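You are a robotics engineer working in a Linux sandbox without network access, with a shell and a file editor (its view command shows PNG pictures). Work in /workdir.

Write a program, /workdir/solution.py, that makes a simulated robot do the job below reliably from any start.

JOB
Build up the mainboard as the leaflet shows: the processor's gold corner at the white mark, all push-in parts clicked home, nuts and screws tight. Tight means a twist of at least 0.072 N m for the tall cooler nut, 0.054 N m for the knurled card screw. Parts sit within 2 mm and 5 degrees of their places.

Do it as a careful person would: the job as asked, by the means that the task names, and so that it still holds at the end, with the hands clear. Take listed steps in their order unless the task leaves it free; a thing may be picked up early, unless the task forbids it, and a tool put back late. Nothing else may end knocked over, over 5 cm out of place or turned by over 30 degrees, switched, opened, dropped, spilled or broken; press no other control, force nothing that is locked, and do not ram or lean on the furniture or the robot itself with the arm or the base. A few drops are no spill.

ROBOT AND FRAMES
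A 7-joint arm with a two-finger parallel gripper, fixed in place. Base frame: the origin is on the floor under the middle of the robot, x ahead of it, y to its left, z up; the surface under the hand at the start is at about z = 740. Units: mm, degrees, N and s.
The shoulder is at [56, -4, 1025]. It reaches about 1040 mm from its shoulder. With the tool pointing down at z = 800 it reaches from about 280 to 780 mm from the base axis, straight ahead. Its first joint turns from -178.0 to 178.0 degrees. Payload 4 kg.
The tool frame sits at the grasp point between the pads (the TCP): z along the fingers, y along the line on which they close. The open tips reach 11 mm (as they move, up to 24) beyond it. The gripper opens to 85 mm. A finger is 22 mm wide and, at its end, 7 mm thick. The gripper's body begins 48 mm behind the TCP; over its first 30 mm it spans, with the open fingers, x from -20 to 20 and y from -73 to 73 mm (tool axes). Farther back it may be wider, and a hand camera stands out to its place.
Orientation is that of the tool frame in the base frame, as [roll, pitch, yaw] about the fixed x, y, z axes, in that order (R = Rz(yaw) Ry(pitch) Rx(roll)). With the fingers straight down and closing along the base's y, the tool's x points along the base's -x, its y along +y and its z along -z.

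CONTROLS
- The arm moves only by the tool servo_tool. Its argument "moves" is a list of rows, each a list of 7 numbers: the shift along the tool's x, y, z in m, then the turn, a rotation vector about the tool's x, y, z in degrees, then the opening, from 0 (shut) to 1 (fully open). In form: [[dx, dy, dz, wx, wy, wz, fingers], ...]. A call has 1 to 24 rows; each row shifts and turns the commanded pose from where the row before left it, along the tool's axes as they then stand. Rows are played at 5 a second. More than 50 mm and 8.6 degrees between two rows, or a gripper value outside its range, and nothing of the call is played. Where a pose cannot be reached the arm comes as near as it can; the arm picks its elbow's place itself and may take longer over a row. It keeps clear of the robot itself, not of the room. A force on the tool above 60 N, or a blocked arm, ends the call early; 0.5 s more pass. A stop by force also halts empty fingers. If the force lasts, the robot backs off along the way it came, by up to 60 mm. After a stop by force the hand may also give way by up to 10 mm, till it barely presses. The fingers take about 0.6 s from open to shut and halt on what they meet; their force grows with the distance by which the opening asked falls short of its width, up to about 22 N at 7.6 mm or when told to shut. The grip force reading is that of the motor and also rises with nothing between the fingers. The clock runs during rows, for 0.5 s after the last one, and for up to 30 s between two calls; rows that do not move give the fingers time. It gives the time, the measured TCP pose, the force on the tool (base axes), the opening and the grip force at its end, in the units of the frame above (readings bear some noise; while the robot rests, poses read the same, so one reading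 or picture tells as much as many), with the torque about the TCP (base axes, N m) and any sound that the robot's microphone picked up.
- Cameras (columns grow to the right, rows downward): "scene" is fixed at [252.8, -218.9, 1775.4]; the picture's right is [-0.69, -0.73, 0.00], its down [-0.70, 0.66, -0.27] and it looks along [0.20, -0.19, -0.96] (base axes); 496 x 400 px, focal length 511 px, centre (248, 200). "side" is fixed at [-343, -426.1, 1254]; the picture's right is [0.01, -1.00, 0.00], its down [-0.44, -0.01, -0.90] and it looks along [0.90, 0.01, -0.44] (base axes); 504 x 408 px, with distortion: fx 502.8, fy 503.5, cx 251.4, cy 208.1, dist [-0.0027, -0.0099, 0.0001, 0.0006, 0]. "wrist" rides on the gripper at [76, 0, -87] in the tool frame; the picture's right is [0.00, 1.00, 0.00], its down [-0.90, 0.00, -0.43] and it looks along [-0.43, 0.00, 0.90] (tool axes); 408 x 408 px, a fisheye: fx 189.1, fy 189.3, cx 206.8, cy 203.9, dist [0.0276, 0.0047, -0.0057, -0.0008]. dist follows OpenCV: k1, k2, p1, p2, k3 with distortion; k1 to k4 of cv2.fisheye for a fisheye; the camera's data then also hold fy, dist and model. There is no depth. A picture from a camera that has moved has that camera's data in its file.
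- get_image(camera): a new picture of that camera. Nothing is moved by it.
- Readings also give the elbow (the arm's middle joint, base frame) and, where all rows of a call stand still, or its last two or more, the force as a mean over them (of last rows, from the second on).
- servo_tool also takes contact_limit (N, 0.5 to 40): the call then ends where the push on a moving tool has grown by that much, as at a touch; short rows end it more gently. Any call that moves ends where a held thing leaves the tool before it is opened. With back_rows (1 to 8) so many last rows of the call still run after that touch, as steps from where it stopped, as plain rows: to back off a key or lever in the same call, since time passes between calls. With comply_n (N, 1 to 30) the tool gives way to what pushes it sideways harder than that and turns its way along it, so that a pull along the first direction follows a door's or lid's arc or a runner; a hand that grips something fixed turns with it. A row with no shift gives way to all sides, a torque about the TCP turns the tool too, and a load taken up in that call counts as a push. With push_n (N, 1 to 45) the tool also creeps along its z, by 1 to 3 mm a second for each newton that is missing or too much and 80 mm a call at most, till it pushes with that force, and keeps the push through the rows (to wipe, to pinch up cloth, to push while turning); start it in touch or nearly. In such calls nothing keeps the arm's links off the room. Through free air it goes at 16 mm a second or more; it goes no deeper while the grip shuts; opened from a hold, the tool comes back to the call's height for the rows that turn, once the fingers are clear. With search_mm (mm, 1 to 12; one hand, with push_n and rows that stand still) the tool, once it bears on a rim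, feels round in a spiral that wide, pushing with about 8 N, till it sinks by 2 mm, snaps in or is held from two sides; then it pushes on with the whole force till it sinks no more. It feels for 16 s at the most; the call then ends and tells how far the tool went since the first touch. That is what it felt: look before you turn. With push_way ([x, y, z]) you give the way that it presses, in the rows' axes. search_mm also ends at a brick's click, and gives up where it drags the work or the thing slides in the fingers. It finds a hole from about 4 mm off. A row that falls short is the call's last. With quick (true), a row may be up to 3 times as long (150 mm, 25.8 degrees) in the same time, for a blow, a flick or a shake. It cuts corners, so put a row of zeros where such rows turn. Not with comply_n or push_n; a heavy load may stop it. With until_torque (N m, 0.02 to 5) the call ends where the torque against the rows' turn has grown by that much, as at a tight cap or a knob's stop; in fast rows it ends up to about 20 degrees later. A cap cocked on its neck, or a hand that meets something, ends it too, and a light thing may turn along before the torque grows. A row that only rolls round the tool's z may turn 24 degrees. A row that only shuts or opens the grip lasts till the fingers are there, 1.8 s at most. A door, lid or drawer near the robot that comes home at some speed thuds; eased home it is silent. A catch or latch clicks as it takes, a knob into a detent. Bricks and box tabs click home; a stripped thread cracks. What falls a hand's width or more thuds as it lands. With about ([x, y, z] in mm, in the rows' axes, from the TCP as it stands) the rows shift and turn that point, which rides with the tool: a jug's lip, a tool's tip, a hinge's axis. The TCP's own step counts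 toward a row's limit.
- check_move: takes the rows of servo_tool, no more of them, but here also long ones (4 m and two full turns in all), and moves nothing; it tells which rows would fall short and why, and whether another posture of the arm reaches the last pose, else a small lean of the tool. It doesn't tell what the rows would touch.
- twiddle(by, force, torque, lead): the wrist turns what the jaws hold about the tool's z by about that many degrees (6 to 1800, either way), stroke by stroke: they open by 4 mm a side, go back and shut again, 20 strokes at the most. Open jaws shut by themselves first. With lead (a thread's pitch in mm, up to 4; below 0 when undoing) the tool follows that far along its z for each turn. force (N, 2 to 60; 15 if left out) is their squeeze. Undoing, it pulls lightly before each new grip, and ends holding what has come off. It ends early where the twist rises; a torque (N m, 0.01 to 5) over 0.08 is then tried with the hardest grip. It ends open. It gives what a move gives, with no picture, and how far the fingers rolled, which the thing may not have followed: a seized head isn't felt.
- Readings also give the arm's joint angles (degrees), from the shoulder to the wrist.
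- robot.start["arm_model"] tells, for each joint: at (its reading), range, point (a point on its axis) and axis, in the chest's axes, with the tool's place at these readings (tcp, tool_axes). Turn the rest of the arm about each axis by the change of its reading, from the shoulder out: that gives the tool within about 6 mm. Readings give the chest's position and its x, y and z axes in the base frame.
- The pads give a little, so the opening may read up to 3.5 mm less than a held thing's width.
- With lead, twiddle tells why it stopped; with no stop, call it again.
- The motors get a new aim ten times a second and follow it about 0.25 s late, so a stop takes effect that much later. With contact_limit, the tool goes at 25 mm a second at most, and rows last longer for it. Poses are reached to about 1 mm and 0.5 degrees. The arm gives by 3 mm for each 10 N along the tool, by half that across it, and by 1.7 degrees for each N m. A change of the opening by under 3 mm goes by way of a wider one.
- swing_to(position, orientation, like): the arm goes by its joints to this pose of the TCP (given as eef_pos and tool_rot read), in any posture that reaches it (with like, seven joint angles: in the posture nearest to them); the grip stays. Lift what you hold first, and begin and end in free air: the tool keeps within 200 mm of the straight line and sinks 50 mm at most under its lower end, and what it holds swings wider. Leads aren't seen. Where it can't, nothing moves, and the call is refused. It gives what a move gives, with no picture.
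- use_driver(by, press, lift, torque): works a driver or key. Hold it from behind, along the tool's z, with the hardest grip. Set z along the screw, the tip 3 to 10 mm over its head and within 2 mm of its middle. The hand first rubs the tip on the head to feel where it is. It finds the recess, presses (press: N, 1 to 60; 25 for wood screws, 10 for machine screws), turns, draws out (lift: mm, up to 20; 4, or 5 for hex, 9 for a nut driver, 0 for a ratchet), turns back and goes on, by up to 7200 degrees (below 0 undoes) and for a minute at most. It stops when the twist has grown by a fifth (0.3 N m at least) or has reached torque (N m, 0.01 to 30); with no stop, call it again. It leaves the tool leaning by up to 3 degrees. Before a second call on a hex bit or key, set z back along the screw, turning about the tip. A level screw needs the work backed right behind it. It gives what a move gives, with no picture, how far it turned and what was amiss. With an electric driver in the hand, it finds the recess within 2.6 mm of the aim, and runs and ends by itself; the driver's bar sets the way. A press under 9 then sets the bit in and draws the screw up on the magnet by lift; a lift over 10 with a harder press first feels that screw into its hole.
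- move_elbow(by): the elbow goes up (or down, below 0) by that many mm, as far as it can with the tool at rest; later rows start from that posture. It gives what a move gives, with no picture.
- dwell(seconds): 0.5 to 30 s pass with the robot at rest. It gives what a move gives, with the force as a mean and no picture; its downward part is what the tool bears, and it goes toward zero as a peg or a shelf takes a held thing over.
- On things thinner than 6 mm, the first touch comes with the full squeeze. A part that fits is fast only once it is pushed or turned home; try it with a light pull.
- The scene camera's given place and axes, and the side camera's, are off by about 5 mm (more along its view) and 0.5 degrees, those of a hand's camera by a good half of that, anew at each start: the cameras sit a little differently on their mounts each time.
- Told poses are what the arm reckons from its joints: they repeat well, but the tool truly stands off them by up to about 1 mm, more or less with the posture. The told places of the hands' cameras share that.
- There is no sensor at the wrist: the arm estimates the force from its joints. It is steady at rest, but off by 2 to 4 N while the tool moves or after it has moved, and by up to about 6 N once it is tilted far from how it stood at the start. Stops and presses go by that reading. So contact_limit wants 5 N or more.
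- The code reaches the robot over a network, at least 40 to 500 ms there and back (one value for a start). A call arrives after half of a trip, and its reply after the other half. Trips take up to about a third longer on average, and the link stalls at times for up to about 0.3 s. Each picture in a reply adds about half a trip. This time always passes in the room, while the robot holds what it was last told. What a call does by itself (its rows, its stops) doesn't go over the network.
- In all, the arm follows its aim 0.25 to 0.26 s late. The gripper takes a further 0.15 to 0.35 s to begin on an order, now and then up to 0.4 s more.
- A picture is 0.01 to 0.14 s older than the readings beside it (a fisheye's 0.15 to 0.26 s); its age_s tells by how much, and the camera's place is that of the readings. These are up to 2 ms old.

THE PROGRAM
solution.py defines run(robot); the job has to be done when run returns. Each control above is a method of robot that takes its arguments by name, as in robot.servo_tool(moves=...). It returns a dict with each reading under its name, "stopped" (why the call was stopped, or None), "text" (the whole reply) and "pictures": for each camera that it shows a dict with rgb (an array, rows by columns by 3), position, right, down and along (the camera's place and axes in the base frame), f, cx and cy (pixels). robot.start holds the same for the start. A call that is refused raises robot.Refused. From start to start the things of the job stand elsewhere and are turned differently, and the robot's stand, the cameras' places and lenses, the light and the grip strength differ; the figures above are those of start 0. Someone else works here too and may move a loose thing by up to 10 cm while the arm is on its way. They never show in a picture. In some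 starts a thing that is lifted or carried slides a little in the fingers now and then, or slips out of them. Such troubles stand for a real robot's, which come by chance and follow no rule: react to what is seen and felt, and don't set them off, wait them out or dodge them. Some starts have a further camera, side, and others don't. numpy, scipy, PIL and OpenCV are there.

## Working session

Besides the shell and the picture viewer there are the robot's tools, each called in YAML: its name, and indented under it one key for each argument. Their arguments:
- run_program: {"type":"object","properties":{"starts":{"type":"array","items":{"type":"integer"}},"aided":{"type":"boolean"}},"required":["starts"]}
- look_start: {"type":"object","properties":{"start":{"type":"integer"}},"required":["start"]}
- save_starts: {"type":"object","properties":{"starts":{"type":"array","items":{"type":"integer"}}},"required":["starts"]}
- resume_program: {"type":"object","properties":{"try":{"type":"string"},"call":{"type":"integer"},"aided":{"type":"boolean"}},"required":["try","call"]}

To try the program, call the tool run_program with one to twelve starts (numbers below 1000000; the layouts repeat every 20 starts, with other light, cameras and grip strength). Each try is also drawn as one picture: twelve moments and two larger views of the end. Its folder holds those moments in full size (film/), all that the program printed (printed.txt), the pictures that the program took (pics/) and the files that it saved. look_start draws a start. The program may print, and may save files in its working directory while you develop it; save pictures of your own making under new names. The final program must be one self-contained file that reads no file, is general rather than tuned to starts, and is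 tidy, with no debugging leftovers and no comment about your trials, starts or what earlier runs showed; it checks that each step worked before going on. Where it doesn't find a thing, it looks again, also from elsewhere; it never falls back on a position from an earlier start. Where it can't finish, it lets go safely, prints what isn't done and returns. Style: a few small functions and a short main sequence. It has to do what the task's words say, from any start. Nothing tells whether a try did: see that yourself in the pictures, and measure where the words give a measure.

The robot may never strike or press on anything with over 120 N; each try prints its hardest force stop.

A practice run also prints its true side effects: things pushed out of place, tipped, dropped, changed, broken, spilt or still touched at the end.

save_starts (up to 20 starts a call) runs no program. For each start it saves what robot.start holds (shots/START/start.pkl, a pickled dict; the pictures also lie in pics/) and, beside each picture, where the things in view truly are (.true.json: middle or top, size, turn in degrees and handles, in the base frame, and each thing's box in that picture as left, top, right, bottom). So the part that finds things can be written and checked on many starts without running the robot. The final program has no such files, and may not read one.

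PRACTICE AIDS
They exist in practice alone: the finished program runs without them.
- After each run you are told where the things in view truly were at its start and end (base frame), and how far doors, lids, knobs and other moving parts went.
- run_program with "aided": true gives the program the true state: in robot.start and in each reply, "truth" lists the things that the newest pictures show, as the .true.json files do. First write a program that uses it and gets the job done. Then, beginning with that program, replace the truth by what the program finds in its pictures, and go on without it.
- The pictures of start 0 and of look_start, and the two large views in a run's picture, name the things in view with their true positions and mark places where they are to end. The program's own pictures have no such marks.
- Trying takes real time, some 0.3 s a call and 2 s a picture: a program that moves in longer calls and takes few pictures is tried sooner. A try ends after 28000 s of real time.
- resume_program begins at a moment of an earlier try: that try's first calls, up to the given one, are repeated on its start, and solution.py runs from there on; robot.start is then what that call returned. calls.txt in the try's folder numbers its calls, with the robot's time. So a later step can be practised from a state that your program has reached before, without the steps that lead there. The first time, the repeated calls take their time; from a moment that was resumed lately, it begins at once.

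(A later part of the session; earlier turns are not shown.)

```bash
cd /workdir && cat src/b_with_kinds.py && cat src/g_plan.py
```

```text
# ---------------------------------------------------------------- how the things are held, and where they go

@dataclass(eq=False)
class Grasp:
    """The tool's pose in the part's frame, the width between the pads, and how much less it is liked than the best."""
    tool: np.ndarray
    width: float
    cost: float

    def like(self, other):
        return norm((self.tool - other.tool)[:3, 3]) < 12 and abs(self.tool[:3, 1] @ other.tool[:3, 1]) > 0.9


def pinches(top, width, bites, yaws=(0,), tilts=(0, 12, 24, 36, 48), side=(0, 0, 0), cost=0, shifts=(0,), centring=1):
    """Grasps whose pads reach `bites` deep past the point `top` or beside it, from above or from a side."""
    grasps = []
    for yaw, tilt, camera, bite, shift in itertools.product(yaws, {*tilts, *np.negative(tilts)}, (0, 180), bites, shifts):
        angle = np.radians(tilt)
        tips = pose((centring * 11 * np.cos(angle) * np.clip(tilt / 45, -1, 1), 0, bite - 11 * abs(np.sin(angle))), tilt * Y)
        tool = pose(top, side) @ spin(Z, yaw) @ pose(shift * X, 180 * Y) @ tips @ pose(-tip(width) * Z, camera * Z)
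        grasps.append(Grasp(tool, width, cost + abs(tilt) / 20 + bites.index(bite) * 0.7 + abs(shift) / 12))
    return grasps


def across(x, y0, y1, z0, z1, bites, cost=0, shifts=(0,), rolls=(0,)):
    """Grasps of a lying card by two edges or by something on it, from either face and also aslant."""
    grasps = []
    for (y, side), roll in itertools.product(((y1, -90), (y0, 90)), {*rolls, *np.negative(rolls)}):
        span, rise = (z1 - z0) * np.cos(np.radians(roll)), (z1 - z0) * abs(np.sin(np.radians(roll)))
        top = carry(pose((x, y, (z0 + z1) / 2), (side + roll) * X), -rise / 2 * Z)
        grasps += pinches(top, span, bites, (0,), (0, 20, 40, 60), (side + roll) * X, cost + abs(roll) / 3, shifts)
    return grasps


def lying(z, width, length):
    """Grasps of a lying rod that move it as it lies: across its thickest part, at `z`, or by its two ends."""
    bites, tilts = (width - 1.5, width - 3.5, width / 2 + 1.5), (0, 15, 30)
    grasps = (pinches((0, width / 2, z), width, bites, (90,), tilts, ON_FACE, 1, (0, -7, 7))
              + pinches((0, width / 2, length / 2), length, bites[1:], (0,), tilts, ON_FACE, 4, (0, -6, 6)))
    return [Grasp(spin(Z, roll) @ grasp.tool, grasp.width, grasp.cost + abs(roll) / 10) for roll in (0, -22.5, 22.5) for grasp in grasps]


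def edgewise(reach, thickness, bites):
    """Grasps of a flat part by its two faces, from any of four sides."""
    return [Grasp(spin(Z, yaw) @ grasp.tool, thickness, grasp.cost) for yaw in range(0, 360, 90)
            for grasp in pinches((reach, 0, thickness / 2), thickness, bites, (90,), (0, 25), (0, 90, 0), 2)]


def any_side(shape):
    """Grasps of a block whichever side is up; those over an edge serve to tip it onto the next side."""
    grasps = []
    for turn in CUBE_TURNS:
        frame, (length, width, height) = pose(shape.middle[0]) @ turn, abs(turn[:3, :3].T @ shape.half[0]) * 2
        bite = min(min(length, height) * 1.41 - 12.5, 14)
        if width < 78 and bite > 0:
            grasps.append(Grasp(frame @ pose((length / 2, 0, height / 2), 225 * Y) @ pose((bite - tip(width)) * Z), width, 4))
        if width < 78 and turn[2, 2] < 0.5:
            grasps += [Grasp(frame @ grasp.tool, width, grasp.cost + 3)
                       for grasp in pinches((0, 0, height / 2), width, (np.clip(height - 4, 3, 12),), tilts=(0, 20))]
    return grasps


def contact(shape, tips):
    """How pads whose ends are at this pose meet a shape: the width, its middle, the lesser overlap, and the contacts' offset."""
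    points = carry(inv(tips), shape.cloud)
    points = points[(abs(points[:, 0]) < 11) & (points[:, 2] < 0) & (points[:, 2] > -37)]
    if len(points) < 2:
        return 0, 0, 0, 0
    low, high = points[:, 1].min(), points[:, 1].max()
    sides = points[points[:, 1] < low + 0.4], points[points[:, 1] > high - 0.4]
    overlap = min(np.minimum(-side[:, 2], 12 - abs(side[:, 0])).max() for side in sides)
    offset = np.maximum(sides[0].min(0) - sides[1].max(0), sides[1].min(0) - sides[0].max(0)).clip(0)
    return high - low, (low + high) / 2, overlap, norm(offset[::2])


def improvised(shape, down, count):
    """Random grasps between two opposite sides of a shape, from about the direction `down`."""
    for solid in rng.choice(len(shape.rod), count, p=unit(np.sqrt(shape.half.prod(1))) ** 2):
        axis = np.eye(3)[rng.integers(3)]
        spot = rng.uniform(-1.5, 1.5, 3).clip(-1, 1) * (1 - axis)
        if shape.rod[solid] and not axis[2]:
            axis, spot = carry(spin(Z, rng.uniform(0, 360)), X), spot * Z
        askew, tilt = rng.normal(0, 8, 3) * rng.integers(2), rng.normal(0, 25) * rng.integers(2)
        axis, tips = carry(pose(turn=askew), axis * rng.choice((-1, 1))), pose(shape.middle[solid] + spot * shape.half[solid])
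        if abs(axis @ down) > 0.85:
            continue
        side = unit(np.cross(axis, down))
        tips[:3, :3] = np.c_[side, axis, np.cross(side, axis)]
        tips = tips @ spin(Y, tilt) @ pose((rng.uniform(-9, 9), 0, rng.exponential(4)))
        width, middle, overlap, offset = contact(shape, tips)
        if overlap > 2.2 and offset < 0.3 * width and width < OPEN - 6:
            lever = norm(np.cross(shape.centre - tips[:3, 3], down))
            cost = 20 / overlap + 15 * offset / width + lever / 12 + abs(tilt) / 25 + norm(askew) / 8
            yield Grasp(tips @ pose((0, middle, -tip(width))), width, cost)


@dataclass
class Kind:
    """What is known about one kind of thing.

    seats: its places on the board, as x, y, z, yaw. repeat: the turn after which it looks the same. depths: the heights
    over its seat at which it is still clear of it, and at which it has surely entered. stances: how it may lie, the usual
    way first; a thin part is never put down in the last of them. homes: its places on the tray or rack. click: the push that latches it. middle: the x at which a finger
    presses on it. twist: the torque that makes it tight."""
    name: str
    shape: Shape
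    grasps: list = ()
    seats: list = ()
    repeat: float = 360
    depths: tuple = (0, 0)
    stances: tuple = ((0, 0, 0),)
    homes: tuple = ('', ())
    click: float = 0
    middle: float = 0
    twist: float = 0

    def __post_init__(self):
        """Grasps that put the part right in front of the camera are liked less."""
        self.thin = 0.5 < self.shape.half[0].min() < 2
        crowding = [max(self.shape.depth(carry(grasp.tool, [CAMERA])).max() + 45, 0) for grasp in self.grasps]
        self.grasps = [Grasp(grasp.tool, grasp.width, grasp.cost + close / 6) for grasp, close in zip(self.grasps, crowding)]


CUBE_TURNS = [pose(turn=turn) for turn in sorted(Rotation.create_group('O').as_rotvec(degrees=True), key=norm)]
ROUND, QUARTERS = tuple(np.arange(0, 180, 22.5)), (0, 90)
SIDES = (0, 0, 0), (90, 0, 0), (-90, 0, 0), (180, 0, 0), (0, -90, 0), (0, 90, 0)
UPRIGHT, ON_BACK, ON_FACE, ON_HEAD, ON_END = SIDES[:5]
SLANTS, STEEP = (0, 12, 24), (0, 15, 30, 45, 60)
BRACKET_GRASPS = across(6, -3, 15, 9.5, 73.5, (14, 8), 4) + pinches((10, 6, 73.5), 18, (6,), cost=8)
FURNITURE = [Kind('tray', TRAY), Kind('rack', FULL_RACK, repeat=180), Kind('stand', STAND)]
PARTS = [
    Kind('processor', PROCESSOR,
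         pinches((0, 0, 4.8), 30.5, (2.6,), QUARTERS, (0,)) + pinches((0, 0, 1.6), 37.5, (4,), QUARTERS, (0,), cost=3)
         + pinches((0, 0, 0), 37.5, (4.4, 3), QUARTERS, (0,), ON_HEAD) + edgewise(18.75, 4.8, (10,)),
         [(*SOCKET, 16.2, 0)], 360, (3, 1.9), (UPRIGHT, ON_HEAD, ON_BACK), ('tray', [(45, 37.5, 21)])),
    Kind('beeper', BEEPER,
         pinches((0, 0, 14.5), 12, (7, 5), ROUND) + pinches((0, 0, 14.5), 12, (14,), ROUND, (45,), centring=-0.28) + lying(7, 12, 14.5)
         + pinches((0, 0, 0), 12, (14,), ROUND, (45,), ON_HEAD, centring=-0.28) + pinches((0, 0, 0), 12, (7,), ROUND, (0,), ON_HEAD),
         [(-48, -104, 12.6, 0)], 22.5, (5, 3), (UPRIGHT, ON_BACK, ON_HEAD), click=10),
    Kind('coin cell', CELL,
         pinches((0, 0, 3.2), 20, (3.8, 2.9), ROUND, (0,)) + pinches((0, 0, 0), 20, (3.8, 2.9), ROUND, (0,), ON_HEAD) + edgewise(10, 3.2, (5,)),
         [(-98, -104, 15.2, 0)], 22.5, (3, 1.5), (UPRIGHT, ON_HEAD, ON_BACK), ('tray', [(-35, 45, 21)]), click=10),
    Kind('regulator sink', REGULATOR_SINK, pinches((0, 0, 22), 14, (13, 9), shifts=(0, -18, 18)) + any_side(REGULATOR_SINK),
         [(52, 80, 12.8, 0)], 180, (3.5, 2), SIDES[:4], click=12),
    Kind('chipset sink', CHIPSET_SINK,
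         pinches((0, 0, 16.5), 35, (11, 7), QUARTERS, (0, 12, 24, 36, 48, 60), shifts=(0, -12, 12)) + any_side(CHIPSET_SINK),
         [(-76, -62, 13.2, 0)], 180, (4, 2.2), SIDES, click=12),
    Kind('memory card', MEMORY,
         pinches((0, 0, 30), 3.6, (14, 11), shifts=(0, -31, 31)) + pinches((0, 0, 30), 3.6, (8,), cost=5, shifts=(0, -31, 31))
         + across(0, -0.7, 0.7, 0, 30, (2.2,), 3),
         [(45, y, 12, 0) for y in (-42, -62, -82)], 360, (13, 5.3), (ON_BACK, ON_FACE, UPRIGHT),
         ('rack', [(0, y, 8) for y in (-32, 0, 32)]), click=24),
    Kind('processor sink', PROCESSOR_SINK, pinches((0, 0, 30), 52, (18, 12)) + any_side(PROCESSOR_SINK),
         [(*SOCKET, 21.2, 0)], 180, (10, 4), SIDES[:4]),
    Kind('nut', NUT,
         pinches((0, 0, 37.9), 15.7, (8.5, 6), ROUND) + pinches((0, 0, 37.9), 15.7, (18,), ROUND, (45,), centring=-0.1) + lying(31, 15.7, 37.9)
         + pinches((0, 0, 0), 10, (10,), ROUND, (0, 45), ON_HEAD, 1),
         [(x, y, 26, 0) for x, y in STUDS], 22.5, (8, 6.5), (UPRIGHT, ON_BACK, ON_HEAD),
         ('tray', [(x, -40.5, 4) for x in (-55, -10)]), twist=0.072),
    Kind('fan', FAN, pinches((0, 0, 14), 50, (9, 6), QUARTERS) + any_side(FAN),
         [(*SOCKET, 51.2, 0)], 90, (4, 2), SIDES, click=12),
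    Kind('network card', NETWORK_CARD,
         pinches((-55, 0, 64.5), 1.6, (12, 8), tilts=STEEP, shifts=(0, -20, 15, 30)) + BRACKET_GRASPS
         + pinches((-87.5, 0, 45), 1.6, (12,), side=ON_END, cost=4) + across(-34, -0.8, 0.8, 10, 64.5, (6, 2.8), 0, (0, 20, -48), SLANTS)
         + across(-59, -0.8, 0.8, 0, 64.5, (6, 3), 1, rolls=SLANTS) + across(-13, 0.8, 13, 29.3, 45.4, (10,), 1),
         [(-108.6, 126.5, 11.5, 90)], 360, (10, 6), ((90, -2.3, 0), (-88.6, -16, 0), UPRIGHT), click=24, middle=-59),
    Kind('graphics card', GRAPHICS_CARD,
         pinches((-68, 0, 64.5), 1.6, (12, 8), tilts=STEEP, shifts=(0, 23, 43)) + BRACKET_GRASPS
         + pinches((-95, 5.6, 64.5), 12.8, (16, 10), tilts=STEEP, cost=0.5, shifts=(0, -20, -40))
         + across(-75, -0.8, 0.8, 0, 64.5, (6, 3), 0, (0, 18, -22, -45), SLANTS)
         + across(-33, -0.8, 0.8, 10, 64.5, (6, 3), 3, (0, 18, -110), SLANTS) + across(-95, 0.8, 12, 23, 61, (9,), 0, (0, -20, -40)),
         [(-47.8, 126.5, 11.5, 90)], 360, (10, 6), ((90, -1.3, 0), (-90, -1.8, 0), UPRIGHT), click=24, middle=-89),
    Kind('screw', SCREW,
         pinches((0, 0, 22), 12.8, (10, 7), ROUND) + pinches((0, 0, 22), 12.8, (17.5,), ROUND, (45,), centring=-0.24) + lying(16, 12.8, 22)
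         + pinches((0, 0, 22), 12.8, (10,), ROUND, (3,), cost=2)
         + pinches((0, 0, 10), 12.8, (11,), ROUND, (45,), ON_HEAD, centring=0.3) + pinches((0, 0, 10), 12.8, (9,), ROUND, (0,), ON_HEAD),
         [(x, y, 78, 0) for x, y in SCREW_HOLES], 22.5, (7, 6), (UPRIGHT, ON_BACK, ON_HEAD),
         ('tray', [(x, 3.5, 6.5) for x in (-55, -10)]), twist=0.054)]
PART = {kind.name: kind for kind in PARTS}


# ---------------------------------------------------------------- choosing grasps

@dataclass
class Access:
    """How the hand gets at a part that rests at `frame`.

    It comes along `way`, opened to `opening`, and leaves with the part through the tool poses `out` and then upward."""
    frame: np.ndarray
    grasp: Grasp
    tool: np.ndarray
    opening: float
    way: np.ndarray
    cost: float
    blockers: list
    seat: bool
    out: tuple = ()


class Planner:
    """Finds grasps that suit both where a part is and where it is to go.

    Loose parts count as blockers that can be moved only if `waiting` is given: the parts that wait for this one to make way."""

    def __init__(self, world, part, seat=None, waiting=None):
        self.world, self.part, self.kind = world, part, part.kind
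        self.goals = [seat @ spin(Z, turn) for turn in np.arange(0, 360, part.kind.repeat) if seat is not None]
        self.obstacles, self.shunned = Obstacles(world.others(part)), [part, *waiting] if waiting else []
        self.movable = np.array([waiting is not None and thing not in waiting and thing.state not in ('', 'seated')
                                 for thing in self.obstacles.owner])
        touching = self.obstacles.gaps(part, enough=2)
        self.leeway = np.where(touching > -3, touching - 1, -np.inf)

    def rising(self, thing):
        return self.obstacles.gaps(thing, 150 * Z, 6)

    def access(self, frame, grasp, budget=np.inf, seat=False, trapped=False):
        """The best access with this grasp, if there is one that costs less than the budget."""
        arm, part, best = self.world.arm, self.part.at(frame), None
        if frame[2, :3] @ grasp.tool[:3, 2] > 0.35:
            return None
        tool, strain = arm.eased(frame @ grasp.tool, 0 if seat else 7)
        closed = Thing('hand', hand(round(grasp.width)), tool)
        if strain >= budget or self.obstacles.gaps(closed, enough=1)[~self.movable].min() < -0.3:
            return None
        hit = self.rising(part) < (np.minimum(self.leeway, 0) - 0.5 if frame is self.part.pose else 0.5)
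        leaving = self.obstacles.gaps(closed, enough=6) if trapped else self.rising(closed)
        length = 35 if arm.posture(pose(35 * Z) @ tool)[1] < 3 else 20
        ways = [tool[:3, 2] * length] + [-length * Z] * int(-0.999 < tool[2, 2] < -0.5)
        for way, play in itertools.product(ways, (6, 3, 1.7)):
            opening = min(grasp.width + 2 * play, OPEN)
            opened = Thing('hand', hand(round(opening)), tool)
            ends = sum(arm.posture(pose(shift) @ tool)[1] for shift in (-way, 20 * Z))
            cost = strain + ends / 6 + (6 / play - 1) + (way is not ways[0]) * 0.3
            if cost >= budget or Obstacles([part]).room(opened, -way, 2) < 1:
                continue
            gaps = np.min([leaving, self.obstacles.gaps(opened, -way, 6), self.rising(opened.at(pose(-way) @ tool))], axis=0)
            blocked = self.movable & (hit | (gaps < 1))
            blockers, room = list(dict.fromkeys(self.obstacles.owner[blocked])), gaps[~blocked].min()
            cost += 2 / (max(room, 0) + 0.5) + 12 * len(blockers)
            if room > -0.3 and cost < budget:
                best, budget = Access(frame, grasp, tool, opening, way, cost, blockers, seat), cost
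        return best

    def best(self, pairs, budget=np.inf, most=np.inf, seat=False):
        """Of pairs of a pose and (cost, grasp), the cheapest access and its whole cost."""
        found = None
        for frame, (cost, grasp) in pairs:
            access = cost < budget and self.access(frame, grasp, min(budget - cost, most), seat)
            if access:
                found, budget = access, cost + access.cost
        return found, budget

    def escape(self, pick):
        """Grows a random tree of moves till one lets the part rise; gives the tool poses that lead there."""
        closed = Thing('hand', hand(round(pick.grasp.width)), pick.tool)
        limits = [(self.part, self.leeway), (closed, self.obstacles.gaps(closed, enough=2) - 0.5)]

        def free(frame, way):
            change = frame @ inv(pick.frame)
            return self.world.arm.posture(change @ pick.tool)[1] < 4 and all(
                (self.obstacles.gaps(thing.at(change @ thing.pose), way, 2) >= limit).all() for thing, limit in limits)

        marks, middle = self.part.shape.marks, pose(self.part.shape.centre)
        paths, places = [[pick.frame]], [carry(pick.frame, marks)]
        for _ in range(900):
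            aim = nudged(pick.frame @ middle, rng.normal((0, 0, 20), (40, 40, 20)), rng.normal(0, 15, 3)) @ inv(middle)
            distances = norm(np.array(places) - carry(aim, marks), axis=2).max(1)
            path = paths[distances.argmin()]
            steps = between(path[-1], aim, int(distances.min() / 2) + 2)[1:16]
            steps = list(itertools.takewhile(lambda frame: free(frame, 0 * Z), steps))
            if steps:
                paths.append(path + steps[-1:])
                places.append(carry(steps[-1], marks))
                if free(steps[-1], 150 * Z):
                    return [frame @ inv(pick.frame) @ pick.tool for frame in paths[-1][1:]]
        return None

    def picks(self, costs=None):
        """The accesses to the part where it lies, the best first, given what each grasp costs."""
        part, picks, budget = self.part, [], np.inf
        costs = {grasp: grasp.cost for grasp in self.kind.grasps} if costs is None else costs
        trapped = (self.rising(part) < np.minimum(self.leeway, 0) - 0.5)[~self.movable].any()
        for grasp in sorted(costs, key=costs.get):
            pick = costs[grasp] < budget and self.access(part.pose, grasp, budget - costs[grasp], trapped=trapped)
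            if pick:
                pick.cost += 2.5 * sum(grasp.like(other) for other in part.missed)
                picks.append(pick)
                budget = min(budget, costs[grasp] + pick.cost + 6)
        picks.sort(key=lambda pick: costs[pick.grasp] + pick.cost)
        if not trapped:
            return picks
        for pick in picks[:8]:
            pick.out = self.escape(pick)
            if pick.out:
                return [pick]
        return []

    def makeshift(self):
        """The best access with an improvised grasp, if there is any."""
        picks = self.picks({grasp: grasp.cost for grasp in improvised(self.part.shape, -self.part.pose[2, :3], 12000)})
        return picks[0] if picks else None

    def touches(self, spot, yaws):
        """The accesses, best first, with which the tips of the shut fingers come to just over a spot on the part."""
        grasps = [Grasp(inv(self.part.pose) @ spot @ grasp.tool, 0, grasp.cost) for grasp in pinches(0 * Z, 0, (-3,), yaws)]
        found = filter(None, (self.access(self.part.pose, grasp) for grasp in grasps))
        return sorted(found, key=lambda touch: touch.cost + touch.grasp.cost)

    def way_out(self):
        """A touch on the part's top, and shifts that draw the part from there to where it can be grasped."""
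        part, tried = self.part, [0 * Z]
        top = part.centre() + (99 - cast([part], part.centre() + 99 * Z, -Z[None])[0][0]) * Z
        touches = self.touches(pose(top), range(0, 180, 15)) if np.isfinite(top[2]) else []
        for touch in touches[:1] + [touches[n] for n in rng.permutation(len(touches))[:7]]:
            limits, paths = [(part, self.leeway), (Thing('hand', hand(0), pose(-3 * Z) @ touch.tool), 0.3)], [[0 * Z]]
            for _ in range(300):
                path, way = paths[rng.integers(len(paths))], rng.normal(0, 15, 3) * (X + Y)
                if all((self.obstacles.gaps(thing.at(pose(path[-1]) @ thing.pose), way, 2) >= limit).all() for thing, limit in limits):
                    paths.append([*path, path[-1] + way])
            for path in sorted(paths, key=len):
                if norm(np.array(tried) - path[-1], axis=1).min() > 9:
                    tried.append(path[-1])
                    if any(self.access(pose(path[-1]) @ part.pose, grasp, 5) for grasp in part.kind.grasps):
                        return touch, path[1:]
        raise Trouble(f'there is no way to grasp the {part.name}')

    def rests(self, count):
        """Places to put the part down: on the table, with an edge over the table's rim, or in the tray's wide holes."""
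        world, kind, shape = self.world, self.kind, self.part.shape
        left, front = world.table.shape.low[0, :2]
        if kind.name == 'screw':
            yield from ((world.furniture['tray'].pose @ pose((x, y, 10), turn * Z), False)
                        for x, y, _ in PART['nut'].homes[1] for turn in range(0, 360, 20))
        for _ in range(count):
            turn = kind.stances[rng.integers(len(kind.stances) - kind.thin)]
            drop = 4.5 * (kind.name == 'screw' and self.part.pose[2, 2] < -0.7)
            roll = spin(Z, 22.5 * rng.integers(16) * shape.rod.all())
            frame, place = resting(shape, turn, drop) @ roll, rng.uniform((left, front), (500, 200))
            at_rim = kind.thin and rng.random() < 0.8
            if at_rim:
                frame = spin(Z, 90 * rng.integers(4) - yaw_of(frame)) @ frame
                edges = carry(frame, shape.corners[0])[:, 1]
                frame[:2, 3] = place[0], front - min(15, np.ptp(edges) / 3) - edges.min()
            else:
                frame = spin(Z, rng.uniform(0, 360)) @ frame
                frame[:2, 3] += np.maximum(place, np.add((left, front), 30 + shape.radius)) - carry(frame, shape.centre)[:2]
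            spots = carry(frame, shape.hull)
            if spots[:, 0].min() > left + 5 and abs(spots[:, 0]).min() > 160:
                yield world.table.pose @ frame, at_rim

    def steep(self, grasp):
        return grasp.tool[2, 2] < (-0.998 if self.kind.twist else -0.6)

    def seating(self, firsts):
        """The best access to the seat with one of these grasps."""
        return self.best(((goal, first) for first in firsts if self.steep(first[1]) for goal in self.goals), seat=True)[0]

    @cached_property
    def hands(self):
        grasps = self.kind.grasps
        return np.array([carry(grasp.tool, hand(round(grasp.width)).hull) for grasp in grasps]), np.array([grasp.tool[:3] for grasp in grasps])

    def usable(self, stance, level, at_rim):
        """The grasps that keep the hand off the table, or could take a thin part by its faces over the table's rim."""
        hulls, tools = self.hands
        clear = (hulls @ stance[2, :3]).min(1) + stance[2, 3] > level - 0.3
        return list(itertools.compress(self.kind.grasps, clear | at_rim & (abs(tools[:, :, 1] @ stance[2, :3]) > 0.9)))

    @cached_property
    def outlook(self):
        """For each grasp its cost, with that of the changes of grasp that lead from it to the seat."""
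        kind, shape = self.kind, self.part.shape
        changes = {grasp: 0 for grasp in filter(self.steep, kind.grasps)
                   if not self.goals or any(self.access(goal, grasp, 20, True) for goal in self.goals)}
        groups = [self.usable(resting(shape, turn, 0) @ spin(Z, roll), 0, kind.thin)
                  for turn in kind.stances[:len(kind.stances) - kind.thin] for roll in np.arange(0, 360, 22.5 if shape.rod.all() else 360)]
        for count in range(1, 5):
            changes = {grasp: count for group in groups if any(grasp in changes for grasp in group) for grasp in group} | changes
        return {grasp: grasp.cost + 12 * changes.get(grasp, 5) for grasp in kind.grasps}

    def best_rest(self, firsts):
        """A rest that one of the first grasps reaches, and from which the part is best taken on."""
        part, level, found, budget = self.part, self.world.level, None, np.inf
        above = Obstacles([thing for thing in self.world.others(part) if thing is not self.world.table])
        for rest, at_rim in self.rests(1500):
            room = above.room(part.at(rest), enough=50) if rest[2, 3] < level + 8 or not self.kind.twist else 50
            distances = [norm(carry(rest, part.shape.centre) - thing.centre()) for thing in (part, *self.shunned)]
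            cost = distances[0] / 150 + (50 - room) / 20 + sum(max(200 - distance, 0) for distance in distances[1:]) / 20
            if room > 8 and cost < budget:
                lasts = sorted(((self.outlook[grasp], grasp) for grasp in self.usable(rest, level, at_rim)), key=lambda last: last[0])[:60]
                put, more = self.best(((rest, first) for first in firsts), budget - cost - lasts[0][0], 10) if lasts else (None, 0)
                if put:
                    last, rest_cost = self.best(((rest, last) for last in lasts), budget - cost - more, 8)
                    if last:
                        found, budget = put, cost + more + rest_cost
        return found

    def destination(self, firsts):
        """An access with one of the first grasps to where the part goes next: the seat if possible, or else a rest."""
        put = self.seating(firsts) or self.best_rest(firsts)
        if not put:
            raise Trouble(f'there is no place to put the {self.part.name} down')
        return put

    def plan(self):
        """An access where the part is, if there is any, and one with the same grasp where it goes next."""
        def firsts():
            return [(grasp.cost + pick.cost, grasp) for grasp, pick in picks.items()]

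        picks = {pick.grasp: pick for pick in self.picks()}
        if not picks:
            return None, None
        put = self.seating(firsts())
        if not put:
            picks = {pick.grasp: pick for pick in [*self.picks(self.outlook)[:24], *list(picks.values())[:8]]}
            put = self.destination(firsts())
        return picks[put.grasp], put


def clearing(world):
    """A tool pose that has the held part, as it hangs, just over the freest place in the middle of the table."""
    arm, (part, in_hand) = world.arm, world.arm.held
    obstacles, (left, front) = Obstacles(world.others(part, world.table)), world.table.shape.low[0, :2]

    def cost(tool):
        room = min(obstacles.room(thing, enough=90) for thing in world.carried(tool))
        return arm.posture(tool)[1] + max(norm(tool[:2, 3]) - 600, 0) / 30 + 100 / max(room, 0.1)

    spots = carry(world.table.pose, rng.uniform((left + 60, front + 60, 0), (450, 150, 0), (400, 3)))
    tools = [nudged(arm.tcp, (spot - carry(arm.tcp @ in_hand, part.shape.centre)) * (X + Y), rng.normal(0, 60) * Z) for spot in spots]
    lowest = min(carry(thing.pose, thing.shape.hull)[:, 2].min() for thing in world.carried(arm.tcp))
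    return min((pose((world.level + 15 - lowest) * Z) @ tool for tool in tools), key=cost)


def shut_in(world, part, seat):
    """The loose parts that would be much harder to grasp with this one in its seat."""
    def hardship():
        return np.array([min((pick.grasp.cost + pick.cost for pick in Planner(world, other, waiting=()).picks()), default=99) for other in near])

    near = [other for other in world.parts if other.state == 'loose' and other is not part
            and Obstacles([part.at(seat)]).room(other, enough=70) < 70]
    before, now = hardship(), (part.pose, part.state)
    part.pose, part.state = seat, 'seated'
    after, (part.pose, part.state) = hardship(), now
    return list(itertools.compress(near, after > before + 3))
```

```bash
cd /workdir && cat src/b_shapes.py && cat src/d_arm.py && cat w/rv.py w/ed.py w/dev_spy.py
```

```text
# ---------------------------------------------------------------- what the things look like

# Each paint under white light: in shadow, as it mostly looks, at its brightest, and its scatter.
PAINTS = {
    'any': ((0, 0, 0), (110, 105, 95), (330, 330, 330), 30),
    'print': ((0, 0, 0), (110, 108, 108), (300, 300, 300), 6),
    'wood': ((70, 55, 39), (140, 113, 81), (190, 156, 114), 4),
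    'white': ((60, 58, 52), (180, 180, 177), (270, 270, 270), 4),
    'metal': ((55, 55, 53), (170, 172, 178), (290, 290, 295), 5),
    'chrome': ((25, 28, 22), (85, 72, 55), (170, 170, 175), 11),
    'fins': ((35, 28, 22), (96, 95, 95), (200, 208, 220), 5),
    'black': ((0, 0, 0), (37, 36, 36), (85, 85, 88), 4),
    'gloss': ((8, 5, 2), (48, 42, 37), (100, 97, 95), 6),
    'board': ((8, 16, 11), (53, 80, 63), (85, 120, 97), 4),
    'green': ((18, 40, 24), (49, 98, 66), (82, 140, 102), 5),
    'blue': ((4, 12, 35), (42, 62, 112), (95, 125, 195), 7),
    'red': ((60, 10, 8), (140, 51, 50), (190, 90, 88), 6),
    'gold': ((80, 60, 15), (172, 137, 55), (245, 250, 185), 11),
    'brass': ((45, 22, 0), (98, 71, 24), (200, 168, 95), 7),
    'cream': ((45, 43, 32), (118, 114, 96), (195, 195, 180), 6),
}
PCB = 10.6
SOCKET, STUDS, SCREW_HOLES = (52, 28), ((-4, 28), (108, 28)), ((-115.5, 138), (-54.7, 138))


def corners(paint, x, y, length, width, arms, wall, z0, z1):
    """Four angle pieces round a seat."""
    solids = []
    for a, b in itertools.product((-1, 1), repeat=2):
        u, v = x + a * length / 2, y + b * width / 2
        solids += [box(paint, u, u + a * wall, v + b * wall, v - b * arms[1], z0, z1),
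                   box(paint, u, u - a * arms[0], v, v + b * wall, z0, z1)]
    return solids


def slot(paint, x, y, length, width, gap, z0, z1):
    """Two walls with a gap that runs along the longer side."""
    if length > width:
        return [box(paint, x - length / 2, x + length / 2, y + s * gap / 2, y + s * width / 2, z0, z1) for s in (-1, 1)]
    return [box(paint, x + s * gap / 2, x + s * length / 2, y - width / 2, y + width / 2, z0, z1) for s in (-1, 1)]


FLOOR = Shape(slab('print', 0, 0, 6000, 6000, -10, 0), step=1000)
LEAFLET = Shape(box('print', -210, 210, 0, 2, 0, 300), box('print', -214, 214, 2, 130, -4, 300), step=6)
BOARD = Shape(
    slab('board', 0, 0, 244, 244, 9, PCB), slab('print', 0, 0, 234, 234, 3, 9),
    box('metal', -137.2, 137.2, -133.5, 149.2, 0, 3),
    box('print', -133, -126, 131, 145, 3, 77), box('print', -41, -34, 131, 145, 3, 77),
    box('metal', -133, -34, 129.5, 147, 77, 83.5), *[rod('black', x, y, 4, 83.5, 83.6) for x, y in SCREW_HOLES],
    box('print', -5.5, 8, 104, 123.5, PCB, 37), box('blue', 14.5, 44, 104, 123.5, PCB, 22.5),
    box('print', 51, 65, 104, 123.5, PCB, 24.5), box('print', 70.5, 92.5, 104, 123.5, PCB, 38.5),
    box('print', 100, 114, 104, 123.5, PCB, 44),
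    slab('black', -108.6, 67.5, 7.5, 26, PCB, 21.6), slab('black', -47.8, 37.5, 7.5, 90, PCB, 21.6),
    slab('white', -88.4, 37.4, 8.5, 85, PCB, 21.6), slab('white', -68.1, 37.4, 8.5, 85, PCB, 21.6),
    slab('black', -92, -21, 16, 14, PCB, 12), slab('black', -76, -62, 26.5, 26.5, PCB, 12.6),
    *corners('white', -76, -62, 35.6, 35.6, (7, 7), 2.6, PCB, 17),
    slab('black', *SOCKET, 38, 38, PCB, 15), slab('gold', *SOCKET, 32.5, 32.5, 15, 15.2),
    *corners('black', *SOCKET, 38.2, 38.2, (8, 8), 3, PCB, 18),
    box('print', 19.5, 36, -5, 11.5, PCB, PCB + 0.05),
    slab('black', 52, 80, 68, 12, PCB, 12.6), *corners('white', 52, 80, 70.6, 14.6, (11, 7.3), 2.6, PCB, 16),
    *[rod('gold', x, y, 9.4, PCB, 22) for x, y in STUDS], *[rod('metal', x, y, 4, 22, 34) for x, y in STUDS],
    *[slab('black', 45, y, 140, 7.4, PCB, 17) for y in (-32, -52, -72)],
    *[slab('blue', 45, y, 128, 7.4, PCB, 18.5) for y in (-42, -62, -82)],
    *[slab('white', x, y, 6, 7.4, PCB, 25) for y in (-42, -62, -82) for x in (-22, 112)],
    rod('black', -98, -104, 15, PCB, 15), rod('metal', -98, -104, 6, 15, 15.2),
    slab('black', -109.5, -104, 2.5, 16, PCB, 18), slab('black', -86.5, -104, 2.5, 16, PCB, 18),
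    rod('white', -48, -104, 17.7, PCB, 17.5), slab('cream', 66, -111, 52, 9, PCB, 25),
    slab('red', -8, -112, 14, 5, PCB, 18), slab('red', 12, -112, 14, 5, PCB, 18),
    *[rod('any', x, y, 6, PCB, 17.7) for x, y in [(16 + 13 * n, 64) for n in range(7)] + [
        (-14, 70), (-14, 58), (-20, -8), (-30, -20), (112, -6), (-114, -34), (-114, -46)]],
    step=3)
TRAY = Shape(slab('white', 0, 0, 160, 135, 0, 13.5), slab('white', 45, 37.5, 26, 26, 13.5, 21), rod('white', -35, 45, 12, 13.5, 21),
             *[rod('black', x, 3.5, 4, 13.5, 13.6) for x in (-55, -10)],
             *[rod('black', x, -40.5, 10.5, 13.5, 13.6) for x in (-55, -10)], step=3)
RACK_BASE = slab('white', 0, 0, 160, 96, 0, 8), *[slab('white', x, y, 29, 10, 8, 15) for x in (-55, 55) for y in (-32, 0, 32)]
RACK = Shape(*RACK_BASE, step=3)
FULL_RACK = Shape(*RACK_BASE, *[slab('green', 0, y, 133, 1.4, 11, 38) for y in (-32, 0, 32)],
                  *[slab('black', 0, y, 120, 3.6, 19, 32) for y in (-32, 0, 32)], step=3)
POSTS = ((-20, 59.7), (-20, -13), (30, 59.7), (30, -73))
STAND = Shape(slab('white', 0, 0, 104, 184, 0, 8), *[slab('white', x, y, 12.2, 8, 8, 20) for x, y in POSTS],
              *[slab('white', x + s * 3.6, y, 5, 8, 20, 31.5) for x, y in POSTS for s in (-1, 1)], step=2)

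PROCESSOR = Shape(slab('green', 0, 0, 37.5, 37.5, 0, 1.6), slab('metal', 0, 0, 30, 30, 1.6, 4.8),
                  slab('gold', -12, -12, 6, 6, 4.8, 4.9))
CELL = Shape(rod('metal', 0, 0, 20, 0, 3.2), step=1)
BEEPER = Shape(rod('gloss', 0, 0, 12, 0, 14.4), rod('black', 0, 0, 12, 14.4, 14.5), rod('metal', 0, 0, 2.5, 14.5, 14.7), step=1)
REGULATOR_SINK = Shape(slab('blue', 0, 0, 70, 14, 0, 22))
CHIPSET_SINK = Shape(slab('brass', 0, 0, 35, 35, 0, 16.5))
MEMORY = Shape(slab('green', 0, 0, 133, 1.4, 3, 30), slab('gold', 0, 0, 133, 1.4, 0, 3),
               *[slab('black', x, 0, 11, 3.6, 11, 24) for x in np.linspace(-54.6, 54.6, 8)],
               box('white', 22, 58, -2, -1.8, 13, 23))
PROCESSOR_SINK = Shape(slab('fins', 0, 0, 76, 52, 0, 30), slab('metal', 0, 0, 132, 15.4, 3, 4.8),
                       *[rod('black', x, 0, 5, 4.8, 4.9) for x in (-56, 56)],
                       *corners('black', 0, 0, 50.8, 50.8, (9, 9), 2.1, 30, 34))
NUT = Shape(rod('metal', 0, 0, 15.7, 37.8, 37.9), rod('chrome', 0, 0, 15.7, 26, 37.8), rod('chrome', 0, 0, 10, 0, 26), step=1)
FAN = Shape(slab('black', 0, 0, 49.4, 49.4, 0, 14), rod('white', 0, 0, 15.2, 14, 14.1),
            *[rod('metal', x, y, 6, 14, 15) for x in (-20, 20) for y in (-20, 20)])
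SCREW = Shape(rod('gloss', 0, 0, 12.8, 10, 22), rod('gloss', 0, 0, 8.3, 7, 10), rod('gloss', 0, 0, 3.3, 0, 7), step=1)
BRACKET = (box('chrome', 0, 1, -3, 15, 9.5, 73.5), box('metal', 1, 19.3, -3, 15, 72.5, 73.5),
           rod('wood', 11, 6, 5.8, 73.5, 73.55))
NETWORK_CARD = Shape(box('green', -87.5, 0, -0.8, 0.8, 10, 64.5), box('gold', -69, -49, -0.8, 0.8, 0, 5.2),
                     box('green', -69, -49, -0.8, 0.8, 5.2, 10), *BRACKET, box('metal', -20, 0, 0.8, 13, 29.3, 45.4),
                     box('black', -44, -34, 0.8, 6.5, 28, 47.5), box('black', -66, -50, 0.8, 2, 28, 44.7), step=2)
GRAPHICS_CARD = Shape(box('red', -147.5, 0, -0.8, 0.8, 10, 64.5), box('gold', -131.5, -46.5, -0.8, 0.8, 0, 5.2),
                      box('red', -131.5, -46.5, -0.8, 0.8, 5.2, 10), *BRACKET,
                      box('black', -147.5, -82, 0.8, 12, 23, 61), box('blue', -14, 0, 0.8, 11.5, 24.7, 54), step=2)

CAMERA, OPEN = np.array([76, 0, -87]), 85
PADS = Shape(*[box('black', -10.8, 10.8, s * 42.6, s * 49.7, -26.4, 10.8) for s in (-1, 1)], step=1)


def tip(width):
    """How far the finger tips reach beyond the TCP at an opening."""
    return np.sqrt(57.5 ** 2 - (width / 2 - 5.7) ** 2) - 33


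@lru_cache
def hand(width):
    """The gripper at an opening, with its camera and the wrist."""
    end, half = tip(width), width / 2
    solids = [box('black', -38, 38, -42, 42, -138, -78), box('black', -20, 20, -42, 42, -78, -64),
              box('black', 55, 100, -22, 22, -135, -88),
              box('white', -48, 100, -48, 48, -185, -135), box('white', -52, 52, -52, 52, -350, -185)]
    for s in (-1, 1):
        solids += [box('black', -11, 11, s * half, s * (half + 7.5), end - 37.5, end),
                   box('black', -8, 8, s * (half + 7.5), s * (half + 14), end - 38, end - 9),
                   box('black', -14, 14, s * (half + 1), s * (half + 32), end - 58, end - 38),
                   box('black', -20, 20, s * (half / 2 + 2), s * (half + 14), -64, end - 52),
                   box('black', -14, 14, s * half, s * (63 + half / 4), -96, end - 58)]
    return Shape(*solids)


# ---------------------------------------------------------------- the arm

UPPER_ARM, FOREARM, WRIST = 420.8, 314.3, 309.5


def pointing_down(yaw):
    """The tool straight down, with the camera on the side that `yaw` points to."""
    return spin(Z, yaw + 180) @ spin(Y, 180)


class Arm:
    """Keeps the pose that the arm was last told, what it last read, and the held part with its pose in the hand."""

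    def __init__(self, robot):
        self.robot, self.opening, self.latched, self.held = robot, OPEN, False, None
        self.shoulder = np.add(robot.start['chest position'], robot.start['arm_model']['point'][0] * (X + Y))
        self.read(robot.start)
        self.aim = self.tcp

    def read(self, reply):
        self.reply, self.width, self.force = reply, reply['grip_width'], np.array(reply['ft_force'])
        self.tcp = pose(reply['eef_pos'])
        self.tcp[:3, :3] = Rotation.from_euler('xyz', reply['tool_rot'], degrees=True).as_matrix()
        for sound in re.findall('snap|pop', ' '.join(re.findall('heard:.*', reply['text']))):
            self.latched = sound == 'snap'
        self.emptied = 'left the tool' in str(reply.get('stopped'))
        if self.emptied and self.held:
            raise Trouble(f'the {self.held[0].name} slipped out of the hand')

    def posture(self, tool):
        """The joint angles for a tool pose with the elbow up, and how awkward they are: infinite out of reach."""
        wrist = tool[:3, 3] - WRIST * tool[:3, 2] - self.shoulder
        reach = norm(wrist)
        if not 290 < reach < UPPER_ARM + FOREARM - 4 or wrist[2] < 0 and norm(wrist[:2]) < 300:
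            return None, np.inf
        elbow = np.arccos((reach ** 2 - UPPER_ARM ** 2 - FOREARM ** 2) / (2 * UPPER_ARM * FOREARM))
        lean = np.arccos(wrist[2] / reach) - np.arcsin(FOREARM * np.sin(elbow) / reach)
        swing, lean, elbow = np.degrees([np.arctan2(wrist[1], wrist[0]), lean, elbow])
        rest = (spin(Z, swing) @ spin(Y, lean + elbow))[:3, :3].T @ tool[:3, :3] * (-1, -1, 1)
        roll, bend, twist = np.degrees([np.arctan2(rest[1, 2], rest[0, 2]), np.arccos(rest[2, 2].clip(-1, 1)),
                                        np.arctan2(rest[2, 1], -rest[2, 0])])
        if abs(roll) > 125:
            roll, bend, twist = roll - 180 * np.sign(roll), -bend, twist - 180 * np.sign(twist)
        if abs(bend) > 110 or abs(twist) > 160:
            return None, np.inf
        strain = max(abs(twist) - 100, 0) / 30 + max(25 - abs(bend), 0) / 10 + max(abs(bend) - 95, 0) / 10 + max(reach - 715, 0) / 14
        return np.array([swing, lean, 0, elbow, -roll, bend, -twist]), strain

    def eased(self, tool, limit):
        """The pose, leant outward by up to `limit` degrees where the arm is at full stretch, and how awkward it is."""
        if norm(tool[:3, 3] - WRIST * tool[:3, 2] - self.shoulder) < 718:
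            return tool, self.posture(tool)[1]
        axis = unit(np.cross(tool[:3, 3] - self.shoulder, Z))
        leant = [nudged(tool, 0, axis * angle) for angle in range(limit + 1)]
        costs = [self.posture(option)[1] + angle for angle, option in enumerate(leant)]
        return leant[np.argmin(costs)], min(costs)

    def tool_at(self, angles):
        tool = pose(self.shoulder)
        for roll, bend, length in zip(angles[0:6:2] * (1, -1, -1), angles[1:6:2], (UPPER_ARM, FOREARM, WRIST)):
            tool = tool @ spin(Z, roll) @ spin(Y, bend) @ pose(length * Z)
        return tool @ spin(Z, 180 - angles[6])

    def play(self, rows, **options):
        for first in range(0, len(rows), 24):
            self.read(self.robot.servo_tool(moves=rows[first:first + 24], **options))
            if self.reply['stopped']:
                break

    def glide(self, *targets, step=45, **options):
        """Straight moves through the targets; tells whether the last was reached."""
        rows = []
        for target in targets:
            shift, turn = target[:3, 3] - self.aim[:3, 3], turn_of(inv(self.aim) @ target)
            count = int(max(norm(shift) / step, norm(turn) / 8)) + 1
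            for n in range(count):
                axes = (self.aim @ pose(turn=turn * n / count))[:3, :3]
                rows.append([*map(float, shift @ axes / count / 1000), *map(float, turn / count), float(self.opening / OPEN)])
            self.aim = target
        self.play(rows, **options)
        arrived = not self.reply['stopped'] and norm((self.tcp - self.aim)[:3, 3]) < 6
        if not arrived:
            self.aim = self.tcp
        return self.glide(*targets, step=step, **options) if self.emptied else arrived

    def swing(self, target):
        """A move by the joints, in short stages, which also sets the elbow up again; tells whether it went through."""
        now, goal = self.reply['joint angles'], self.posture(target)[0]
        stages = np.linspace(now, goal, int(abs(goal - now)[:6].max() / 45) + 2)[1:]
        for angles, tool in zip(stages, [*map(self.tool_at, stages[:-1]), target]):
            turn = Rotation.from_matrix(tool[:3, :3]).as_euler('xyz', degrees=True)
            try:
                self.read(self.robot.swing_to(position=tool[:3, 3].tolist(), orientation=turn.tolist(), like=angles.tolist()))
                self.aim = tool
            except self.robot.Refused:
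                self.glide(tool)
            if self.reply['stopped']:
                return False
        return True

    def grip(self, opening):
        self.opening = min(max(opening, 0), OPEN)
        self.play([[0, 0, 0, 0, 0, 0, float(self.opening / OPEN)]] * 3)

    def empty(self):
        return self.width < self.opening + 0.7

    def settle(self):
        self.read(self.robot.dwell(seconds=0.5))
        self.aim = self.tcp

    def correct(self):
        """Takes out what the arm still lacks of its aim."""
        target = self.aim
        self.settle()
        if norm((self.tcp - target)[:3, 3]) > 0.5:
            self.glide(target)

    def push(self, force, **options):
        down = (-Z @ self.tcp[:3, :3]).tolist()
        self.play([[0, 0, 0, 0, 0, 0, float(self.opening / OPEN)]] * 6, push_n=force, push_way=down, **options)
        self.aim = self.tcp

    def ease(self, idle):
        """Gives way till the force is back at what it read in free air."""
        self.settle()
        axes = self.tcp[:3, :3]
        if norm(self.force - idle) > 3:
            self.glide(pose(axes @ ((self.force - idle) @ axes * (0.15, 0.15, 0.3))) @ self.aim)

    def hand(self):
        return Thing('hand', hand(round(self.width)), self.tcp)

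    def within_reach(self, tool):
        """The pose itself, or else one leant outward or shifted toward or away from the robot that the arm reaches with ease."""
        outward = unit((tool[:3, 3] - WRIST * tool[:3, 2] - self.shoulder) * (X + Y))
        best, least = tool, 60 * self.posture(tool)[1]
        for shift, lean in itertools.product(sorted(range(-400, 200, 10), key=abs), (0, 2, 4, 7)):
            if abs(shift) + lean < least:
                option = nudged(tool, outward * shift, np.cross(outward, Z) * lean)
                cost = 60 * self.posture(option)[1] + abs(shift) + lean
                if cost < least:
                    best, least = option, cost
        return best


from lib import *
def tcp_of(r):
    T=pose(r['eef_pos']); T[:3,:3]=Rotation.from_euler('xyz',r['tool_rot'],degrees=True).as_matrix(); return T
class Rec:
    def __init__(s,run):
        s.dir=glob.glob(f'/workdir/runs/*{run}')[-1]; s.d=load(s.dir+'/rec.pkl'); s.E=s.d['events']
        class F: start=s.d['start']
        s.w=w=World(F); w.mount,w.gain=s.d['mount'],s.d['gain']; lo,hi=s.d['table']; w.table.shape=Shape(('wood',False,lo[0],hi[0]),step=20); s.V={}
    def view(s,i):
        if i not in s.V:
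            p,r,_=s.d['shots'][i]; p=dict(p,rgb=cv2.imdecode(p['rgb'],1))
            s.V[i]=View(p,Thing('hand',hand(round(r['grip_width'])),tcp_of(r)),s.w.lens,s.w.mount,s.w.gain)
        return s.V[i]
    def at(s,e):
        w=s.w
        for t,(n,p,st) in zip(w.things,e['things']): t.pose,t.state=p,st
        w.level=w.board.pose[2,3]
        c=[t for t in w.things if t.name==e['name'] and t.pose is not None]; t=min(c,key=lambda t:norm((t.pose-e['pose'])[:3,3])); t.pose=e['pose']
        return w,t,[s.view(i) for i in e['shots']]
    def pick(s,tag=None,name=None): return [e for e in s.E if tag in(None,e['tag']) and (name is None or e['name']==name)]
    def show(s,e,px=300,size=None,dots=True):
        w,t,V=s.at(e)
        return [label(draw(v,[t]*dots,t.centre(),size or 2.2*t.shape.radius+25,px,w.others(t)),f"{e['tag']} {i}") for v,i in zip(V,e['shots'])]
def sub(f,a,b):
    f='/workdir/src/'+f if '/' not in f else f
    s=open(f).read(); assert s.count(a)==1,(f,a,s.count(a)); open(f,'w').write(s.replace(a,b))
def cut(f,a,b,new):
    f='/workdir/src/'+f if '/' not in f else f
    s=open(f).read(); i=s.index(a); j=s.index(b,i) if b else len(s); open(f,'w').write(s[:i]+new+s[j:])
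import pickle,time,traceback
LOG=open('log.txt','w'); EVENTS=[]
np.set_printoptions(precision=1,suppress=True,linewidth=200)
def log(*a): print(*a,file=LOG,flush=True)
class Spy:
    def __init__(s,robot): s.robot=robot; s.start=robot.start; s.Refused=robot.Refused; s.last=robot.start; s.shots=[]; s.n=0; s.world=None
    def __getattr__(s,name):
        def call(**k):
            if s.last['clock']>CAP: raise Cap('time cap')
            try: r=getattr(s.robot,name)(**k); s.n+=1
            except s.Refused as e: log('   REFUSED',name,str(e)[:200]); raise
            if name=='get_image':
                s.shots.append(({a:(cv2.imencode('.png',b)[1] if a=='rgb' else b) for a,b in r['pictures']['wrist'].items()},{k:v for k,v in s.last.items() if k not in('pictures','arm_model','truth')},r.get('truth')))
                log(f'   #{s.n} picture {len(s.shots)-1}')
            else:
                s.last=r; w=s.world; p=np.array(r['eef_pos'])
                if w and w.board.pose is not None: p=carry(inv(w.board.pose),p)
                t=' | '.join(l for l in r['text'].split('\n') if l.split(':')[0] not in('clock','eef_pos','tool_rot','ft_force','torque','grip_width','gripper_force','joint angles','elbow','chest position','chest axes','mean force',"joints allow a turn about the tool's z of",'truth'))
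                t=t.replace("the force on the tool changed by as much as was asked; the commanded pose now lies on the row's line, as far along as the tool got",'contact')
                log(f"   #{s.n} t{r['clock']:.0f} {name} {len(k.get('moves',[]))}",{a:b for a,b in k.items() if a not in('moves','position','orientation','like','seconds','push_way')} or '',p,'F',np.array(r['ft_force']),'Tz',r['torque'][2],'w',r['grip_width'],'j3 %.0f'%r['joint angles'][2],t[:500])
            return r
        return call
SPY=None
def snapshot(tag,part,n=1,**k):
    w=SPY.world; EVENTS.append(dict(tag=tag,name=part.name,pose=part.pose,shots=list(range(len(SPY.shots)-n,len(SPY.shots))),things=[(t.name,t.pose,t.state) for t in w.things],**k))
def wrap(name):
    def deco(g):
        f=globals()[name]; globals()[name]=lambda *a,**k:g(f,*a,**k)
    return deco
def onboard(v): return SPY.world.board.pose[:3,:3].T@v
@wrap('confirm')
def _(f,world,part,views):
    b=part.pose; r=f(world,part,views)
    q=fit(part.at(part.pose),views,world.others(part),(1,1,.3,.3,.3,.5),(1.5,))
    log(f'confirm {part.name} {r} q{q:.2f} moved',onboard(part.centre()-part.at(b).centre()),turn_of(part.pose@inv(b))); snapshot('confirm',part,len(views),before=b,ok=r); return r
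@wrap('look_at_held')
def _(f,world,view):
    part,before=world.arm.held
    try: r=f(world,view)
    finally: snapshot('held',part,before=before)
    log(f'held {part.name} slide {r:.1f} q{agreement(part,[view],world.others(part)):.2f}',carry(world.arm.held[1],part.shape.centre)-carry(before,part.shape.centre),turn_of(world.arm.held[1]@inv(before))); return r
@wrap('sits')
def _(f,world,part):
    r=f(world,part); log('sits',part.name,r); snapshot('sits',part,2); return r
@wrap('take_stock')
def _(f,world,views,*a):
    f(world,views,*a); snapshot('stock',world.board,len(SPY.shots)); log('stock; cpu %.0f'%time.process_time(),[(t.name[:4],round(1000*t.mark)) for t in world.things if t.mark])
@wrap('find_again')
def _(f,world,part):
    log('TROUBLE',part.name); n=len(SPY.shots); b=part.pose; t0=time.process_time(); f(world,part); snapshot('again',part,len(SPY.shots)-n,before=b)
    log('found',part.name,carry(inv(world.board.pose),part.centre()),part.pose[2,:3].round(2).tolist(),'mark %.0f'%(1000*part.mark),'pics',len(SPY.shots)-n,'cpu %.0f'%(time.process_time()-t0),'TRUE',true_of(part,n))
TRUE_NAME={'processor sink':'processor heat sink','nut':'tall cooler nut','fan':'small cooler fan','chipset sink':'square chipset heat sink','regulator sink':'long regulator heat sink','memory card':'long memory card','screw':'knurled card screw'}
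def true_of(part,first):
    seen={tuple(x['centre']):x for s in SPY.shots[first:] for x in s[2] or [] if x['name']==TRUE_NAME.get(part.name,part.name)}
    return [(carry(inv(SPY.world.board.pose),c).round().tolist(),x.get('tilt')) for c,x in seen.items()]
@wrap('drag')
def _(f,world,part):
    b=part.centre(); log('DRAG',part.name); f(world,part); log('dragged by',onboard(part.centre()-b))
@wrap('insert')
def _(f,world,part,put):
    log('INSTALL',part.name,'seat tool at',carry(inv(world.board.pose),put.tool[:3,3]),'z',onboard(put.tool[:3,2]).round(2).tolist()); r=f(world,part,put); log('entered',r); return r
@wrap('fasten')
def _(f,world,part,put,seat):
    f(world,part,put,seat); log('DONE',part.name,'t%.0f'%SPY.last['clock'])
_print=print
def print(*a,**k):
    _print(*a,**k)
    if 'file' not in k: log('SAID',*a)
class Cap(Exception): pass
CAP=3200
_plan=Planner.plan
def plan(self):
    t0=time.process_time(); pick,put=_plan(self); B=inv(self.world.board.pose)
    if not pick: log('PLAN',self.part.name,'NO PICK',carry(B,self.part.centre()),'up',self.part.pose[2,:3].round(2).tolist()); snapshot('nopick',self.part,0); return pick,put
    log(f'PLAN {self.part.name}',carry(B,self.part.centre()),'up',self.part.pose[2,:3].round(2).tolist(),'->','seat' if put.seat else carry(B@put.frame,self.part.shape.centre),f'cost {pick.grasp.cost:.1f}+{pick.cost:.1f}+{put.cost:.1f} w{pick.grasp.width:.1f} z',(B@pick.tool)[:3,2].round(2).tolist(),'out',len(pick.out),[b.name for b in pick.blockers+put.blockers],f'cpu {time.process_time()-t0:.0f}')
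    return pick,put
Planner.plan=plan
_world=World.__init__
def _init(self,robot): _world(self,robot); robot.world=self
World.__init__=_init
def dump():
    w=SPY.world
    pickle.dump(dict(shots=SPY.shots,events=EVENTS,mount=w.mount,gain=w.gain,table=(w.table.shape.low,w.table.shape.high) if w.table.shape else None,things=[(t.name,t.pose,t.state) for t in w.things],start={k:v for k,v in SPY.start.items()}),open('rec.pkl','wb'))
@wrap('run')
def _(f,robot):
    global SPY
    SPY=Spy(robot)
    try: f(SPY)
    except Cap: print('CAP; not done:',[p.name for p in SPY.world.parts if p.state!='seated'])
    except Exception: print(traceback.format_exc()[-600:])
    print('t%.0f'%SPY.last['clock']); log('cpu',time.process_time()); dump()
@wrap('rescue')
def _(f,world,part):
    log('RESCUE',part.name,carry(inv(world.board.pose),part.centre()),part.pose[2,:3].round(2).tolist()); snapshot('rescue',part,0); f(world,part)
@wrap('close_on')
def _(f,world,part,pick,tool):
    log('CLOSE',part.name,'w%.1f'%pick.grasp.width,'overlap %.1f'%contact(part.shape,pick.grasp.tool@pose(tip(pick.grasp.width)*Z))[2],'at',carry(inv(world.board.pose),tool[:3,3]),'z',onboard(tool[:3,2]).round(2).tolist(),'y',onboard(tool[:3,1]).round(2).tolist()); f(world,part,pick,tool)
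```

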